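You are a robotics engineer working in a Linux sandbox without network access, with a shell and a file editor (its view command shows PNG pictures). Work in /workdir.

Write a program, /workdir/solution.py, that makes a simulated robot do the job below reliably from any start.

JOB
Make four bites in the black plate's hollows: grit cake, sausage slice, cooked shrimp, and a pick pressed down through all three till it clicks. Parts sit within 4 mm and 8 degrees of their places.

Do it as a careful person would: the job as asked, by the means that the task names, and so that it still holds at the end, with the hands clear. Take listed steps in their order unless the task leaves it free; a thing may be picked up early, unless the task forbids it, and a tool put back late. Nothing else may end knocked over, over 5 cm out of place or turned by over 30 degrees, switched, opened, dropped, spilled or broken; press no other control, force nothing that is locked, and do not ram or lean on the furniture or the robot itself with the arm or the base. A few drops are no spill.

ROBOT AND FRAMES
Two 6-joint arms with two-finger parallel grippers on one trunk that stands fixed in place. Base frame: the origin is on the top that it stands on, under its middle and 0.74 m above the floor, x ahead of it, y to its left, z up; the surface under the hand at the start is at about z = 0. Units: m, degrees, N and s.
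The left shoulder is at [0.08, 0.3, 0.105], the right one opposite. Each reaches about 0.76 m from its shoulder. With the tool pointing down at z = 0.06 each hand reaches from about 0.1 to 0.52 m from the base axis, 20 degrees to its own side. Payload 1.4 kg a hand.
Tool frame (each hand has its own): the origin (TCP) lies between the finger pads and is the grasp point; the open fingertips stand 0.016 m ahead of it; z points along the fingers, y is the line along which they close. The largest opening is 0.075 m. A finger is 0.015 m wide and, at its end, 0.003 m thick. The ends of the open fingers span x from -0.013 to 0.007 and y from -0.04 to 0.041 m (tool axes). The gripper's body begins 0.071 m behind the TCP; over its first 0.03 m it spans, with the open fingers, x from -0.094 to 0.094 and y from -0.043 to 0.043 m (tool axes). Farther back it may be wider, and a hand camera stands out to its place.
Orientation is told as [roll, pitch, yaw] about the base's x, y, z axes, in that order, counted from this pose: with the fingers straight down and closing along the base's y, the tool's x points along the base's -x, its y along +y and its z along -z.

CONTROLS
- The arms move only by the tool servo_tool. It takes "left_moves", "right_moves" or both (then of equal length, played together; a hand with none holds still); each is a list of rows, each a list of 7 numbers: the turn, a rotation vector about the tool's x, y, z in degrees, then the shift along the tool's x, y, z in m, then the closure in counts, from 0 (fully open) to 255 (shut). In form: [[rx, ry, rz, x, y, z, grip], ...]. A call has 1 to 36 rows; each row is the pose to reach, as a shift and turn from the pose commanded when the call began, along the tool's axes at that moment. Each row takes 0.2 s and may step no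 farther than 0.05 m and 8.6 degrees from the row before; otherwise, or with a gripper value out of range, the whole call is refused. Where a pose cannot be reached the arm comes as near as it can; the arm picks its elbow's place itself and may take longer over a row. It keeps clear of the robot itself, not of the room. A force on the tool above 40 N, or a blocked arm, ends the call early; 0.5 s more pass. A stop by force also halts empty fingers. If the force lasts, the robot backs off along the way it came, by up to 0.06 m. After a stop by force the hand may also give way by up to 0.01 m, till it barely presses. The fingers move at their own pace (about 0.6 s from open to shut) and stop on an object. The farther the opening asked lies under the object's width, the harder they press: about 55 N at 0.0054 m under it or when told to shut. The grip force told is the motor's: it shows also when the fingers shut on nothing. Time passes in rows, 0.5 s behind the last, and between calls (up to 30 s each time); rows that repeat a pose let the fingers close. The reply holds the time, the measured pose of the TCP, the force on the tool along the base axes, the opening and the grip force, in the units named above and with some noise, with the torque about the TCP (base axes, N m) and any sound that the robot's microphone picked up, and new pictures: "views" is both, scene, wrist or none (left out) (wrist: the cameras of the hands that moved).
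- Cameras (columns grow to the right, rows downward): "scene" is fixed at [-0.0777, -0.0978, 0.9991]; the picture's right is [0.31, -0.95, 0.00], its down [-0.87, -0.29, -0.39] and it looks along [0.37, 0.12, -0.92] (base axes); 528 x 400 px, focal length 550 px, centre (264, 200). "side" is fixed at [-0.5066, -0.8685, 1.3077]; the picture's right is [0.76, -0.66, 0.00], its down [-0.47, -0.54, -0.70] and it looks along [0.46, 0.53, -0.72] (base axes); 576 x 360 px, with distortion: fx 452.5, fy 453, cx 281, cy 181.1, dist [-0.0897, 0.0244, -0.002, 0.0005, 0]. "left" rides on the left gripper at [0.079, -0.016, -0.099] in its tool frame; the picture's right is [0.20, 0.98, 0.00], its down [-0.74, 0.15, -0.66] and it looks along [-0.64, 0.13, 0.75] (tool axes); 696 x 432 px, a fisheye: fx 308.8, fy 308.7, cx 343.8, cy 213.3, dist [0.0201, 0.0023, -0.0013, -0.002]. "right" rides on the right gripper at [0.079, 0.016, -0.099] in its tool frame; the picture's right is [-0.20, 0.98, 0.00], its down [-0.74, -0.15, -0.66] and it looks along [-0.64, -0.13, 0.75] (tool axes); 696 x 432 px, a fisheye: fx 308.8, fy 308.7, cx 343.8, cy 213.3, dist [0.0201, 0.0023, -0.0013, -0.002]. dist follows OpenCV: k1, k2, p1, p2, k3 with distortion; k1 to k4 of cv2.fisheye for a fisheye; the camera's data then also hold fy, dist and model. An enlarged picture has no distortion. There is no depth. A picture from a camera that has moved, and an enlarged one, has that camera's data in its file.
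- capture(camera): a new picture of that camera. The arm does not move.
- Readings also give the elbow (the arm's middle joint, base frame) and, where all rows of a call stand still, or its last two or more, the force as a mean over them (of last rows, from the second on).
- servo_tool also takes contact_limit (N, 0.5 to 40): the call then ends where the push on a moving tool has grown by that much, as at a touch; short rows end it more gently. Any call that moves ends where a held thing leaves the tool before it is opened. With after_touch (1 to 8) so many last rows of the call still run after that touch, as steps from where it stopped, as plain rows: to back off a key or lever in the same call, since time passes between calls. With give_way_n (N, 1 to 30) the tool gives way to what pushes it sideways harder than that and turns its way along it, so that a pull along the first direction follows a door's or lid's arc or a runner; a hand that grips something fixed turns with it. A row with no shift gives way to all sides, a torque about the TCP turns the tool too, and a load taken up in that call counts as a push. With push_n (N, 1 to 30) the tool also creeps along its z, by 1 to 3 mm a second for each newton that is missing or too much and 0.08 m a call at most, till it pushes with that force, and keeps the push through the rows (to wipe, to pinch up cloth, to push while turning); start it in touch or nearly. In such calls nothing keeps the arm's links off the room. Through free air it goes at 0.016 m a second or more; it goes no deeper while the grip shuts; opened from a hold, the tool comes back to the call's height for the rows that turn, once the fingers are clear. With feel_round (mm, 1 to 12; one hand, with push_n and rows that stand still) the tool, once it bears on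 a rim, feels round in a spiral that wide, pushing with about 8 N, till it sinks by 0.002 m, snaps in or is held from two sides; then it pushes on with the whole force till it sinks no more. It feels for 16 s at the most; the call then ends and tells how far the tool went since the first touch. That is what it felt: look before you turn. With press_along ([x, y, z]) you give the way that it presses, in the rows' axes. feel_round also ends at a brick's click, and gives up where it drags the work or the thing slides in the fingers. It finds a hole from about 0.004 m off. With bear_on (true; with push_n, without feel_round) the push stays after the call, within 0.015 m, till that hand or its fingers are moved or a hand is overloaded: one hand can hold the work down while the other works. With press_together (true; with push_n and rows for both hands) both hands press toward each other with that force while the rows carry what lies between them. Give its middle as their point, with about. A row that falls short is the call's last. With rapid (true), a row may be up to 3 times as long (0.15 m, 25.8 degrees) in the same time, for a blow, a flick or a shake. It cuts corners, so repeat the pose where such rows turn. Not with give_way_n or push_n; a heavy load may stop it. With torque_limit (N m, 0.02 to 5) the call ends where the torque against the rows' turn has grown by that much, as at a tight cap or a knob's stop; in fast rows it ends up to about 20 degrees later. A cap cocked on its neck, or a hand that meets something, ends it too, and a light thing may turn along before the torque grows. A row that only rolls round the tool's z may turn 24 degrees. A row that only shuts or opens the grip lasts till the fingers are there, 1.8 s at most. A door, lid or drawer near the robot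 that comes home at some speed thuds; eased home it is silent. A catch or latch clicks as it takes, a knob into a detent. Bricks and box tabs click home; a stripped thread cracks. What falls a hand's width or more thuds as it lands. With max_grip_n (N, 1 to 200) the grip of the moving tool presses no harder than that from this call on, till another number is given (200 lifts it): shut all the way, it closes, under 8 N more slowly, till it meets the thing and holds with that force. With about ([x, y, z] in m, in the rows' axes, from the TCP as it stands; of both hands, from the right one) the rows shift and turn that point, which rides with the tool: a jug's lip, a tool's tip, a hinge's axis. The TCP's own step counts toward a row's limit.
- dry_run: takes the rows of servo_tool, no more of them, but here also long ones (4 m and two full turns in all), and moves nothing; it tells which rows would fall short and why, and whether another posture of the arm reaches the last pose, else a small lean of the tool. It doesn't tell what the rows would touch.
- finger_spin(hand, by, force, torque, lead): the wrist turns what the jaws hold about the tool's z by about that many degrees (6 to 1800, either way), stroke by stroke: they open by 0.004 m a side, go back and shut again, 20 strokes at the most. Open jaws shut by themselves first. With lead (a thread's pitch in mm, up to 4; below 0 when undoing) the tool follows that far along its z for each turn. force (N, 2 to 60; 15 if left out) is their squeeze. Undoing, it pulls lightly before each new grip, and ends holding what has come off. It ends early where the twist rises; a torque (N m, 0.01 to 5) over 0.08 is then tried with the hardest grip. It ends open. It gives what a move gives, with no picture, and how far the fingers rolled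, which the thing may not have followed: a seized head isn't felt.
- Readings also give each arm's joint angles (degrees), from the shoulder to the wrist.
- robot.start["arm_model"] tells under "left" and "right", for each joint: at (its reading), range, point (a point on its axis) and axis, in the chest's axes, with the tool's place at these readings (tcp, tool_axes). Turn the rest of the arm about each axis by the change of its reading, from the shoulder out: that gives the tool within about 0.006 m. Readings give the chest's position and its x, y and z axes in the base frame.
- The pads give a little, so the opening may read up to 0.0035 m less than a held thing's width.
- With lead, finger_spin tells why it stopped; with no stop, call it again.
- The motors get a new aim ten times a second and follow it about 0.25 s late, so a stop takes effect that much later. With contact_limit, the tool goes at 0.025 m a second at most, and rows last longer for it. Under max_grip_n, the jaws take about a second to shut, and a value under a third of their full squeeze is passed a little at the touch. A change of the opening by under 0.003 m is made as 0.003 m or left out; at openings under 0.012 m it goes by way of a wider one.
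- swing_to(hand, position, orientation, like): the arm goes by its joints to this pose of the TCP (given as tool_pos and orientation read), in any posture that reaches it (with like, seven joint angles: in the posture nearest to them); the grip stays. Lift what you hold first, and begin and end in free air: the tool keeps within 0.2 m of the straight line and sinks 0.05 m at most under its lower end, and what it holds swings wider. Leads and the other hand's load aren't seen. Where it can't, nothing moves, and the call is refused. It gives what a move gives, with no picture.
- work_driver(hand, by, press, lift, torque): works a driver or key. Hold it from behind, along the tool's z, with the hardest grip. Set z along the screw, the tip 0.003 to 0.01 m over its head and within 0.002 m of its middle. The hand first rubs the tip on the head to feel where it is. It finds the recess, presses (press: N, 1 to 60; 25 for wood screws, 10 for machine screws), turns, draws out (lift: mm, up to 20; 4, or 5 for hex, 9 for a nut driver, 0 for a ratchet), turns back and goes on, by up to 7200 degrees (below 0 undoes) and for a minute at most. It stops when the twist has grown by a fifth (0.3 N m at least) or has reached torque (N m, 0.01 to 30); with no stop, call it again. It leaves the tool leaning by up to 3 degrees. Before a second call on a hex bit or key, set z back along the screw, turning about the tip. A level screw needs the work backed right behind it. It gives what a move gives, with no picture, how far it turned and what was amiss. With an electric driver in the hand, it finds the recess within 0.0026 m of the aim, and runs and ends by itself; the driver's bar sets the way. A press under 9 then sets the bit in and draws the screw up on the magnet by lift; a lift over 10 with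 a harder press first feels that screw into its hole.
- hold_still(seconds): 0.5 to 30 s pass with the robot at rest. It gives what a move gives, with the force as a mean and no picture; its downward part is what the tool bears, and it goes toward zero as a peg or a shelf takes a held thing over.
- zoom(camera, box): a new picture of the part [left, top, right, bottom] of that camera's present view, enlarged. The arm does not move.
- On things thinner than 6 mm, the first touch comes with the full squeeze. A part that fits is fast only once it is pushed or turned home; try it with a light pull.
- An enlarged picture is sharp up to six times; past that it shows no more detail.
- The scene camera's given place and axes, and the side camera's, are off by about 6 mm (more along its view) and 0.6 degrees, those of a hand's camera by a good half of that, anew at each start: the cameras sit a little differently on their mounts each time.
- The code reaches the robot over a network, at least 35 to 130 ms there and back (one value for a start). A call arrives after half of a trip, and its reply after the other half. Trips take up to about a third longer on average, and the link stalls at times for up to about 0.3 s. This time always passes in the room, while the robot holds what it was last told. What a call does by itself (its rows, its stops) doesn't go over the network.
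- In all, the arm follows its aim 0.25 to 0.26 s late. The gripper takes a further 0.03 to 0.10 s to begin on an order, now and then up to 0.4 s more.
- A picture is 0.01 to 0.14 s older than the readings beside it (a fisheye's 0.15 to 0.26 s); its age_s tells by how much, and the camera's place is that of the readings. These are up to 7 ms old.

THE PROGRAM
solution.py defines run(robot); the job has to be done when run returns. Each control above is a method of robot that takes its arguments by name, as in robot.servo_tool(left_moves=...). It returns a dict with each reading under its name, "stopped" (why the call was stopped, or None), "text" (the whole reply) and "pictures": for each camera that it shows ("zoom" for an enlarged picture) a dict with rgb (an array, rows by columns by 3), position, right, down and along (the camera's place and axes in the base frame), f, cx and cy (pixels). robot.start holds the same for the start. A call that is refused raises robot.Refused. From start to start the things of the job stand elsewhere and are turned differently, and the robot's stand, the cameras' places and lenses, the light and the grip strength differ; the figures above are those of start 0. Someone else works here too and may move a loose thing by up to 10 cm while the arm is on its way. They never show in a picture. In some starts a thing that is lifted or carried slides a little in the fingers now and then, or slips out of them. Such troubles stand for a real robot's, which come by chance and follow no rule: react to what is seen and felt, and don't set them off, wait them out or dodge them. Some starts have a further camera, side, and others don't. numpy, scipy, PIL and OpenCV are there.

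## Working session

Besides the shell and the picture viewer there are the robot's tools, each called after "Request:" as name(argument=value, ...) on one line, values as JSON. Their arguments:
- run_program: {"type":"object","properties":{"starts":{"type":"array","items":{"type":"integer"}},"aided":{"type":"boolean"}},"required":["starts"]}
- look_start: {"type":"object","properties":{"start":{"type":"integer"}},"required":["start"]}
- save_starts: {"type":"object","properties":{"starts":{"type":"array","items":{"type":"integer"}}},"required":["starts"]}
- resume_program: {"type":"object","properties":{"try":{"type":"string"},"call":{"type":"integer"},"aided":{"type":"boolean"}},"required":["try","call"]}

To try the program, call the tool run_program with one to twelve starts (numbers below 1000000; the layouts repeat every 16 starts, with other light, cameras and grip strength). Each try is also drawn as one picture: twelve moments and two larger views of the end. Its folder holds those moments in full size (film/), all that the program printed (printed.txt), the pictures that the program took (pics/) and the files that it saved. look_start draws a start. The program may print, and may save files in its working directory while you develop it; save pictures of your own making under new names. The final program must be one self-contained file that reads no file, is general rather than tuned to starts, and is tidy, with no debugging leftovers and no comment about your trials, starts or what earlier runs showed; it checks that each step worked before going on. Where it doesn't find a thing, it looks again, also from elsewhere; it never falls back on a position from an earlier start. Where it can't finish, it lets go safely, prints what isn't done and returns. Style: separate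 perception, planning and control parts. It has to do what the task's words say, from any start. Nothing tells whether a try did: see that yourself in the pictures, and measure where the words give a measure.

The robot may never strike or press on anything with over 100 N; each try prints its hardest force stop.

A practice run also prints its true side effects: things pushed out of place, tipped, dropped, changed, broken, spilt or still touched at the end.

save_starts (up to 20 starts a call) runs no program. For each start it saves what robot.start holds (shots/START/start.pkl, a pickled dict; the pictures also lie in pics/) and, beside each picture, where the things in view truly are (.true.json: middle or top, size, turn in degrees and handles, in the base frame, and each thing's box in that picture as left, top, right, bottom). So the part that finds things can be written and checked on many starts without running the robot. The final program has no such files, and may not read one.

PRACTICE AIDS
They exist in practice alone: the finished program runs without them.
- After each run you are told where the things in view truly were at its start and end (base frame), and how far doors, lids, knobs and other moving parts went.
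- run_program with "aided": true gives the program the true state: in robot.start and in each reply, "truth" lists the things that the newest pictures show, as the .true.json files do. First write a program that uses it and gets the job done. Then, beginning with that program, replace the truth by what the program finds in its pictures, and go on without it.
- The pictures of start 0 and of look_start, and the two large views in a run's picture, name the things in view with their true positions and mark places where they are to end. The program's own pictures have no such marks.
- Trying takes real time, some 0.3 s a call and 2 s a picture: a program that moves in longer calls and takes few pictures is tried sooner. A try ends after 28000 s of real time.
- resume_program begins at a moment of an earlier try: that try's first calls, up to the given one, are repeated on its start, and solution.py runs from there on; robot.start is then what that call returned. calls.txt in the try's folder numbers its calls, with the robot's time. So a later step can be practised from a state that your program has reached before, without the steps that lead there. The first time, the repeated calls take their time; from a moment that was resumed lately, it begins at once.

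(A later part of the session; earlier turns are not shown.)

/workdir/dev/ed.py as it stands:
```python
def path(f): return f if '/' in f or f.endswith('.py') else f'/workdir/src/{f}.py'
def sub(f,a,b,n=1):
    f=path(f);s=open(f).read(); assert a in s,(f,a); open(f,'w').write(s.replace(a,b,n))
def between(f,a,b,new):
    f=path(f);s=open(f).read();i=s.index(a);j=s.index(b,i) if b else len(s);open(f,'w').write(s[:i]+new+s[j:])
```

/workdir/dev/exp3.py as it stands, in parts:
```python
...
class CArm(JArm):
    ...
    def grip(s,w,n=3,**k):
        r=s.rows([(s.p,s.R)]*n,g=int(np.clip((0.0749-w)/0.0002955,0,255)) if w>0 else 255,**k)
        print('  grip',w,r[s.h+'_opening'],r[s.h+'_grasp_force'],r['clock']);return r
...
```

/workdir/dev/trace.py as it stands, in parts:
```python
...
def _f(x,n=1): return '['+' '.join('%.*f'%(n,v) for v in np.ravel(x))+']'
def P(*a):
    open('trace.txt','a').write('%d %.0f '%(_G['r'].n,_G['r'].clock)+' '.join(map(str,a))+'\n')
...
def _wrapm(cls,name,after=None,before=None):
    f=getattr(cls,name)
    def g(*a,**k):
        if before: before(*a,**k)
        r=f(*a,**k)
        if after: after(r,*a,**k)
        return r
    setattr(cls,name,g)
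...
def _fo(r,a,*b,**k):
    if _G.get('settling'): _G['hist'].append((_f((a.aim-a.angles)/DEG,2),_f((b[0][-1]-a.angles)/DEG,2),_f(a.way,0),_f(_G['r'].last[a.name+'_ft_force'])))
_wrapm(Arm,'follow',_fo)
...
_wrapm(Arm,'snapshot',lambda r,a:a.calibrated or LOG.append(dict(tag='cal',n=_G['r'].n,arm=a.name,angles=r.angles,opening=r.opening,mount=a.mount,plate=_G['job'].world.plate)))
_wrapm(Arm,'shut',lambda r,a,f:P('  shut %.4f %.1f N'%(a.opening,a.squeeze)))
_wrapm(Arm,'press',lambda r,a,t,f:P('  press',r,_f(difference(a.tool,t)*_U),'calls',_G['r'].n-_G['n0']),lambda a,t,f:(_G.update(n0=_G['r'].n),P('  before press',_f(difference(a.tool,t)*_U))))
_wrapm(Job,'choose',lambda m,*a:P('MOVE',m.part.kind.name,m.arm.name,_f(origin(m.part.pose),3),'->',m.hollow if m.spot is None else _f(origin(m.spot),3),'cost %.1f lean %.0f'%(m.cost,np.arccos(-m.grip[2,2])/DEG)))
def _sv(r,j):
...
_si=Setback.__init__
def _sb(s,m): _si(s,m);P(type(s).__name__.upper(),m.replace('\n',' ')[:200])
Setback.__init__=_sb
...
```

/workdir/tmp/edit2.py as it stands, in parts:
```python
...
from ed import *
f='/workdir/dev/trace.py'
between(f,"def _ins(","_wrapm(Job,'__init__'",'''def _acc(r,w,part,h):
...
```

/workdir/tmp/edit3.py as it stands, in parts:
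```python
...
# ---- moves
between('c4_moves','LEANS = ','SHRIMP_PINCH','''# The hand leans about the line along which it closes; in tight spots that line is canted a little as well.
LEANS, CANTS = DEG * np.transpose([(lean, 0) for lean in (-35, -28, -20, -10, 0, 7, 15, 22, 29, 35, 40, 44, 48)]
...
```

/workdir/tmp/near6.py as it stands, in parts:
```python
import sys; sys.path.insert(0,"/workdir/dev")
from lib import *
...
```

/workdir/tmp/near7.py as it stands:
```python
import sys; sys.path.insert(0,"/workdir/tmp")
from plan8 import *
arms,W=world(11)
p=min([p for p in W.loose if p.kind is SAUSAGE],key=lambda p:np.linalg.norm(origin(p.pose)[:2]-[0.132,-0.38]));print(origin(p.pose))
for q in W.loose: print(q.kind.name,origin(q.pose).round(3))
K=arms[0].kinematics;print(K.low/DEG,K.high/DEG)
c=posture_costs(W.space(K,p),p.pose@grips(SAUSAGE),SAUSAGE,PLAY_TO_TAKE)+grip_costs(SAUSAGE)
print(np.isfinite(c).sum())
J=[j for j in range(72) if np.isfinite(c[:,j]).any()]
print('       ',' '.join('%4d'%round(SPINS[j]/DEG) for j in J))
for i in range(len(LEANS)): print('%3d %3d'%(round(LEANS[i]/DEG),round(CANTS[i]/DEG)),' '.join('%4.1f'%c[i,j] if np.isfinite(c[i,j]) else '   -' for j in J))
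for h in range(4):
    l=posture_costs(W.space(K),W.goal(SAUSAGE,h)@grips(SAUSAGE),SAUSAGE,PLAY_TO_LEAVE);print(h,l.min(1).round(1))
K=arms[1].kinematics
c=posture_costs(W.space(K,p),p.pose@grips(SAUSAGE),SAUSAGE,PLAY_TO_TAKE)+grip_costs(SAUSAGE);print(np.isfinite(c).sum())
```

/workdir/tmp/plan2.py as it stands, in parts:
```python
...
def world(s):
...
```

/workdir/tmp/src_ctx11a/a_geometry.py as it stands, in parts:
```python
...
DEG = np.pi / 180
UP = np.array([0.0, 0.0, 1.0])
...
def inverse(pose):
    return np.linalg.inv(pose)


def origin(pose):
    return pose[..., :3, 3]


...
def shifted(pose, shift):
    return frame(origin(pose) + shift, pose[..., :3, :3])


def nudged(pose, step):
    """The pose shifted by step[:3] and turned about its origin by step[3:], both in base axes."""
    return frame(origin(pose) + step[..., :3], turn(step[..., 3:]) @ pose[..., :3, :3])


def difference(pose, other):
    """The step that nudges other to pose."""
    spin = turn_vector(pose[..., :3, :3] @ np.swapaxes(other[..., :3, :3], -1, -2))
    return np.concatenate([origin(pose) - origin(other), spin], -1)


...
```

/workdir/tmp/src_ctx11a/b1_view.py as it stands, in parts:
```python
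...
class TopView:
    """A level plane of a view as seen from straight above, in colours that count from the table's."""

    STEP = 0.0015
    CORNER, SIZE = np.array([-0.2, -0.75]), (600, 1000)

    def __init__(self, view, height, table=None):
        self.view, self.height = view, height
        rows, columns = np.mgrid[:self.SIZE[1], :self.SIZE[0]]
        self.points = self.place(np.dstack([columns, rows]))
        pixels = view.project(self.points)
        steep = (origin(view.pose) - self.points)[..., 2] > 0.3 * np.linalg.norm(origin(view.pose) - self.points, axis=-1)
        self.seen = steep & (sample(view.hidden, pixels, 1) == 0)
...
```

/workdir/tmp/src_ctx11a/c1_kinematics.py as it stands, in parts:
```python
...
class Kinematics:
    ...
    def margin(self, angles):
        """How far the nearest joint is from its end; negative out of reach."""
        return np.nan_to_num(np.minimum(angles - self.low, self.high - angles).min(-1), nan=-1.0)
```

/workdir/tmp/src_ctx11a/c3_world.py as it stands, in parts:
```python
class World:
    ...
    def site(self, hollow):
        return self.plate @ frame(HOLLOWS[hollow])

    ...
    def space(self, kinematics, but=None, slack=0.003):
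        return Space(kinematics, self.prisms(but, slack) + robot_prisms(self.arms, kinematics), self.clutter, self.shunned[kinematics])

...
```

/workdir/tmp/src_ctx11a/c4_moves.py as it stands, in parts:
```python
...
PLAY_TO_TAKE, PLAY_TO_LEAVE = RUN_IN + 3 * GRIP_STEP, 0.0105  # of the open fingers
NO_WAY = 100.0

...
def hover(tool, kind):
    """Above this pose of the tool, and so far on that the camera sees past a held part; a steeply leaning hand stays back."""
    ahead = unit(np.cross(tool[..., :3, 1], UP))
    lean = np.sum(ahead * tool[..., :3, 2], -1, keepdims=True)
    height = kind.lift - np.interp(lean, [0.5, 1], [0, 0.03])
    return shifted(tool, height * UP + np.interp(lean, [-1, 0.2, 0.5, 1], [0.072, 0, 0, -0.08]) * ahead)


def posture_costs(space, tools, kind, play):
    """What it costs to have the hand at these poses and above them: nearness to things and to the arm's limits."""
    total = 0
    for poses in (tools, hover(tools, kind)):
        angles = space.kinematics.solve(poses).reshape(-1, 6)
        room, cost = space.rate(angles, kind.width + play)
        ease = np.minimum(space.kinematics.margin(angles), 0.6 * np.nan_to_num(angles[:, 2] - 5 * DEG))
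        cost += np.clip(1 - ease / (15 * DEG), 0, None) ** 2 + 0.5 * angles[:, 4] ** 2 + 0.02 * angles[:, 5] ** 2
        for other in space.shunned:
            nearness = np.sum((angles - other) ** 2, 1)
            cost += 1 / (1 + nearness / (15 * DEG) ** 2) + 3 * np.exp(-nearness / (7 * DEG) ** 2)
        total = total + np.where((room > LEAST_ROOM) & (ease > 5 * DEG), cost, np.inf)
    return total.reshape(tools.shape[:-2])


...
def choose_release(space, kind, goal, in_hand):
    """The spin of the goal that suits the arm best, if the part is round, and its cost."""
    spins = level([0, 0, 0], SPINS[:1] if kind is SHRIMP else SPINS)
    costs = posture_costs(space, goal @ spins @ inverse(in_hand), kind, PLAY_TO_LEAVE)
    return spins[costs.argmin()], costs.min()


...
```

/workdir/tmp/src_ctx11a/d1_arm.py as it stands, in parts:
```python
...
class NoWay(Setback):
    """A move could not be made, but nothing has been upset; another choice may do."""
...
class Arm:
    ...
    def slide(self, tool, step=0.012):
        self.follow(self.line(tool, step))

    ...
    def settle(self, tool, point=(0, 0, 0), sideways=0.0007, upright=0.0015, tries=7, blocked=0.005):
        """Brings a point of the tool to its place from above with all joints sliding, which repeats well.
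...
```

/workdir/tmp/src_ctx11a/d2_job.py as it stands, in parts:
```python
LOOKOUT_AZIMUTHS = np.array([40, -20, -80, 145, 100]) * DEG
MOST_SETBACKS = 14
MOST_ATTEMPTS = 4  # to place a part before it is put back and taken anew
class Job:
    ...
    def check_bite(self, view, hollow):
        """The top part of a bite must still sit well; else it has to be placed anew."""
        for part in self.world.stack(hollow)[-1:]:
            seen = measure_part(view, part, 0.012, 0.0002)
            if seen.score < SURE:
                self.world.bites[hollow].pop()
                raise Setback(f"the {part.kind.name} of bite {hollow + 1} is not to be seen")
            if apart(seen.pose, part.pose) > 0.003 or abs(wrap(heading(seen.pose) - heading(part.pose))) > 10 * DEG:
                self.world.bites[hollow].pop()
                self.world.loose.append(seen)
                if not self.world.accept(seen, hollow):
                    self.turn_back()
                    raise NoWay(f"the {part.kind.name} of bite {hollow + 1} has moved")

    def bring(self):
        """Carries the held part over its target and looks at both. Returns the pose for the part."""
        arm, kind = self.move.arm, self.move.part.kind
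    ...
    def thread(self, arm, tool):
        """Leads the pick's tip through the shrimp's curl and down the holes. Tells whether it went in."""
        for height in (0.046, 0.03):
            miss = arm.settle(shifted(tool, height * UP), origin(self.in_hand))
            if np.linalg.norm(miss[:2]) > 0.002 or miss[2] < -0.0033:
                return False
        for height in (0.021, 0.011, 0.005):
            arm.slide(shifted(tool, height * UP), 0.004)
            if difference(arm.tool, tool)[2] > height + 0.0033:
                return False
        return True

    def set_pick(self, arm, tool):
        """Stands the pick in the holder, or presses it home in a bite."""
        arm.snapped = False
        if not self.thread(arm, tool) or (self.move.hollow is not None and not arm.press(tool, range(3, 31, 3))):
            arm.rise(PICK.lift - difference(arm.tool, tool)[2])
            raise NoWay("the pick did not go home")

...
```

```bash
cd /workdir && cat > tmp/e1.py <<'E'
import sys; sys.path.insert(0,"/workdir/dev")
from ed import *
sub('b1_view','(600, 1000)','(640, 1000)')
sub('c4_moves','''    for poses in (tools, hover(tools, kind)):
''','''    for poses, leeway in ((tools, leeway), (hover(tools, kind), 2 * DEG)):
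''')
sub('c4_moves','def posture_costs(space, tools, kind, play):','def posture_costs(space, tools, kind, play, leeway=0.0):')
sub('c4_moves','ease = np.minimum(space.kinematics.margin(angles), 0.6','ease = np.minimum(space.kinematics.margin(angles) + leeway, 0.6')
sub('c4_moves','''    costs = posture_costs(space, goal @ spins @ inverse(in_hand), kind, PLAY_TO_LEAVE)
''','''    costs = posture_costs(space, shifted(goal, MOST_DROP * UP) @ spins @ inverse(in_hand), kind, PLAY_TO_LEAVE, 2 * DEG)
''')
sub('c4_moves','NO_WAY = 100.0','MOST_DROP = 0.0025  # how high over its place a part may be let go\nNO_WAY = 100.0')
between('d2_job','        for height in (0.046, 0.03):','    def set_pick','''        for height, tries in ((0.046, 7), (0.03, 7), (0.021, 1)):
            miss = arm.settle(shifted(tool, height * UP), origin(self.in_hand), tries=tries)
            if np.linalg.norm(miss[:2]) > 0.0025 or miss[2] < -0.0035:
                return False
        for height, leeway in ((0.01, 0.004), (0.005, 0.005)):
            arm.slide(shifted(tool, height * UP), 0.004)
            if difference(arm.tool, tool)[2] > height + leeway:
                return False
        return True

''')
sub('d2_job','''                    raise NoWay(f"the {part.kind.name} of bite {hollow + 1} has moved")
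''','''                    raise NoWay(f"the {part.kind.name} of bite {hollow + 1} has moved")
            else:
                self.world.bites[hollow][-1].pose = inverse(self.world.site(hollow)) @ nudged(part.pose, difference(seen.pose, part.pose) * FLAT / 2)
''')
sub('d2_job','MOST_SETBACKS = 14','FLAT = np.array([1, 1, 0, 0, 0, 1])\nMOST_SETBACKS = 14')
sub('dev/trace.py',"if _G.get('settling'): _G","if _G.get('settling') and len(b[0]): _G")
sub('dev/trace.py',"def _sb(s,m): _si(s,m);","def _sb(s,m): _si(s,m);_G['settling']=False;")
sub('dev/trace.py',"np.arccos(-m.grip[2,2])/DEG","np.arccos(np.clip(-m.grip[2,2],-1,1))/DEG*np.sign(m.grip[2,0]+1e-9)")
sub('dev/trace.py',"_wrapm(Arm,'shut'","_wrapm(Arm,'slide',lambda r,a,t,*s:s and P('  slide',_f(difference(a.tool,t)*_U)))\n_wrapm(Arm,'shut'")
E
python tmp/e1.py && cat src/a_geometry.py && dev/build.sh dev/log.py dev/trace.py && python -c "import solution" && python tmp/near7.py | tail -26 | head -8
```

```text
"""Builds four shrimp and grit bites on the black plate.

The file has four parts: geometry (poses, sizes), perception (pictures to poses), planning (grasps
and routes) and control (the arms and the steps of the job). Lengths are in metres and angles in
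radians. A pose is a 4 x 4 matrix; a part's pose lies in the middle of its underside.
"""
import contextlib
import copy
import functools
import itertools
import re
from collections import Counter, namedtuple
from dataclasses import dataclass

import cv2
import numpy as np
from scipy.ndimage import gaussian_filter1d
from scipy.optimize import least_squares, linear_sum_assignment, linprog
from scipy.sparse.csgraph import dijkstra
from scipy.spatial.transform import Rotation

# ======================================================================================== geometry

DEG = np.pi / 180
UP = np.array([0.0, 0.0, 1.0])


def unit(vectors):
    return vectors / (np.linalg.norm(vectors, axis=-1, keepdims=True) + 1e-12)


def turn(vector):
    """Rotation matrices for rotation vectors."""
    vector = np.array(vector, float)
    return Rotation.from_rotvec(vector.reshape(-1, 3)).as_matrix().reshape(vector.shape + (3,))


def turn_vector(matrix):
    """Rotation vectors for rotation matrices or poses."""
    matrix = np.array(matrix[..., :3, :3])
    return Rotation.from_matrix(matrix.reshape(-1, 3, 3)).as_rotvec().reshape(matrix.shape[:-1])


def unwound(vectors):
    """A series of rotation vectors that goes on past a half turn without a jump."""
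    series = [np.zeros(3)]
    for vector in vectors:
        series.append(min(vector, vector - 2 * np.pi * unit(vector), key=lambda other: np.linalg.norm(other - series[-1])))
    return np.array(series[1:])


def frame(position=(0, 0, 0), axes=np.eye(3)):
    position, axes = np.asarray(position, float), np.asarray(axes, float)
    pose = np.zeros(np.broadcast_shapes(position.shape[:-1], axes.shape[:-2]) + (4, 4))
    pose[..., :3, :3], pose[..., :3, 3], pose[..., 3, 3] = axes, position, 1
    return pose


def level(position, yaw=0.0):
    """An upright pose."""
    return frame(position, turn(np.multiply.outer(yaw, UP)))


def inverse(pose):
    return np.linalg.inv(pose)


def origin(pose):
    return pose[..., :3, 3]


def heading(pose):
    return np.arctan2(pose[..., 1, 0] - pose[..., 0, 1], pose[..., 0, 0] + pose[..., 1, 1])


def tilt(pose):
    return np.arccos(np.clip(pose[..., 2, 2], -1, 1))


def apply(pose, points):
    return np.asarray(points, float) @ np.swapaxes(pose[..., :3, :3], -1, -2) + (
        origin(pose)[..., None, :] if pose.ndim > 2 else origin(pose))


def shifted(pose, shift):
    return frame(origin(pose) + shift, pose[..., :3, :3])


def nudged(pose, step):
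    """The pose shifted by step[:3] and turned about its origin by step[3:], both in base axes."""
    return frame(origin(pose) + step[..., :3], turn(step[..., 3:]) @ pose[..., :3, :3])


def difference(pose, other):
    """The step that nudges other to pose."""
    spin = turn_vector(pose[..., :3, :3] @ np.swapaxes(other[..., :3, :3], -1, -2))
    return np.concatenate([origin(pose) - origin(other), spin], -1)


def apart(pose, other):
    """Distance as seen from above."""
    return np.linalg.norm((origin(pose) - origin(other))[..., :2], axis=-1)


def wrap(angle):
    return (angle + np.pi) % (2 * np.pi) - np.pi


def ring(radius, height, count=48):
    angles = np.arange(count) * 2 * np.pi / count
    return np.column_stack([radius * np.cos(angles), radius * np.sin(angles), np.full(count, height)])
24
         215  220  225  230  235  240  245  250  255  260
-35   0    -    -    -    -    -    -    -  3.7  3.9    -
-28   0    -    -    -    -    -    -  3.5  2.1  2.6  3.4
-20   0  3.1  3.1  3.1  3.1  2.9  2.6  2.0  2.1  3.2    -
-10   0    -    -  2.0  1.1  1.0  0.9  1.3  2.8    -    -
  0   0    -    -    -    -  2.5  1.3  2.2    -    -    -
  7   0    -    -    -    -    -    -    -    -    -    -
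```

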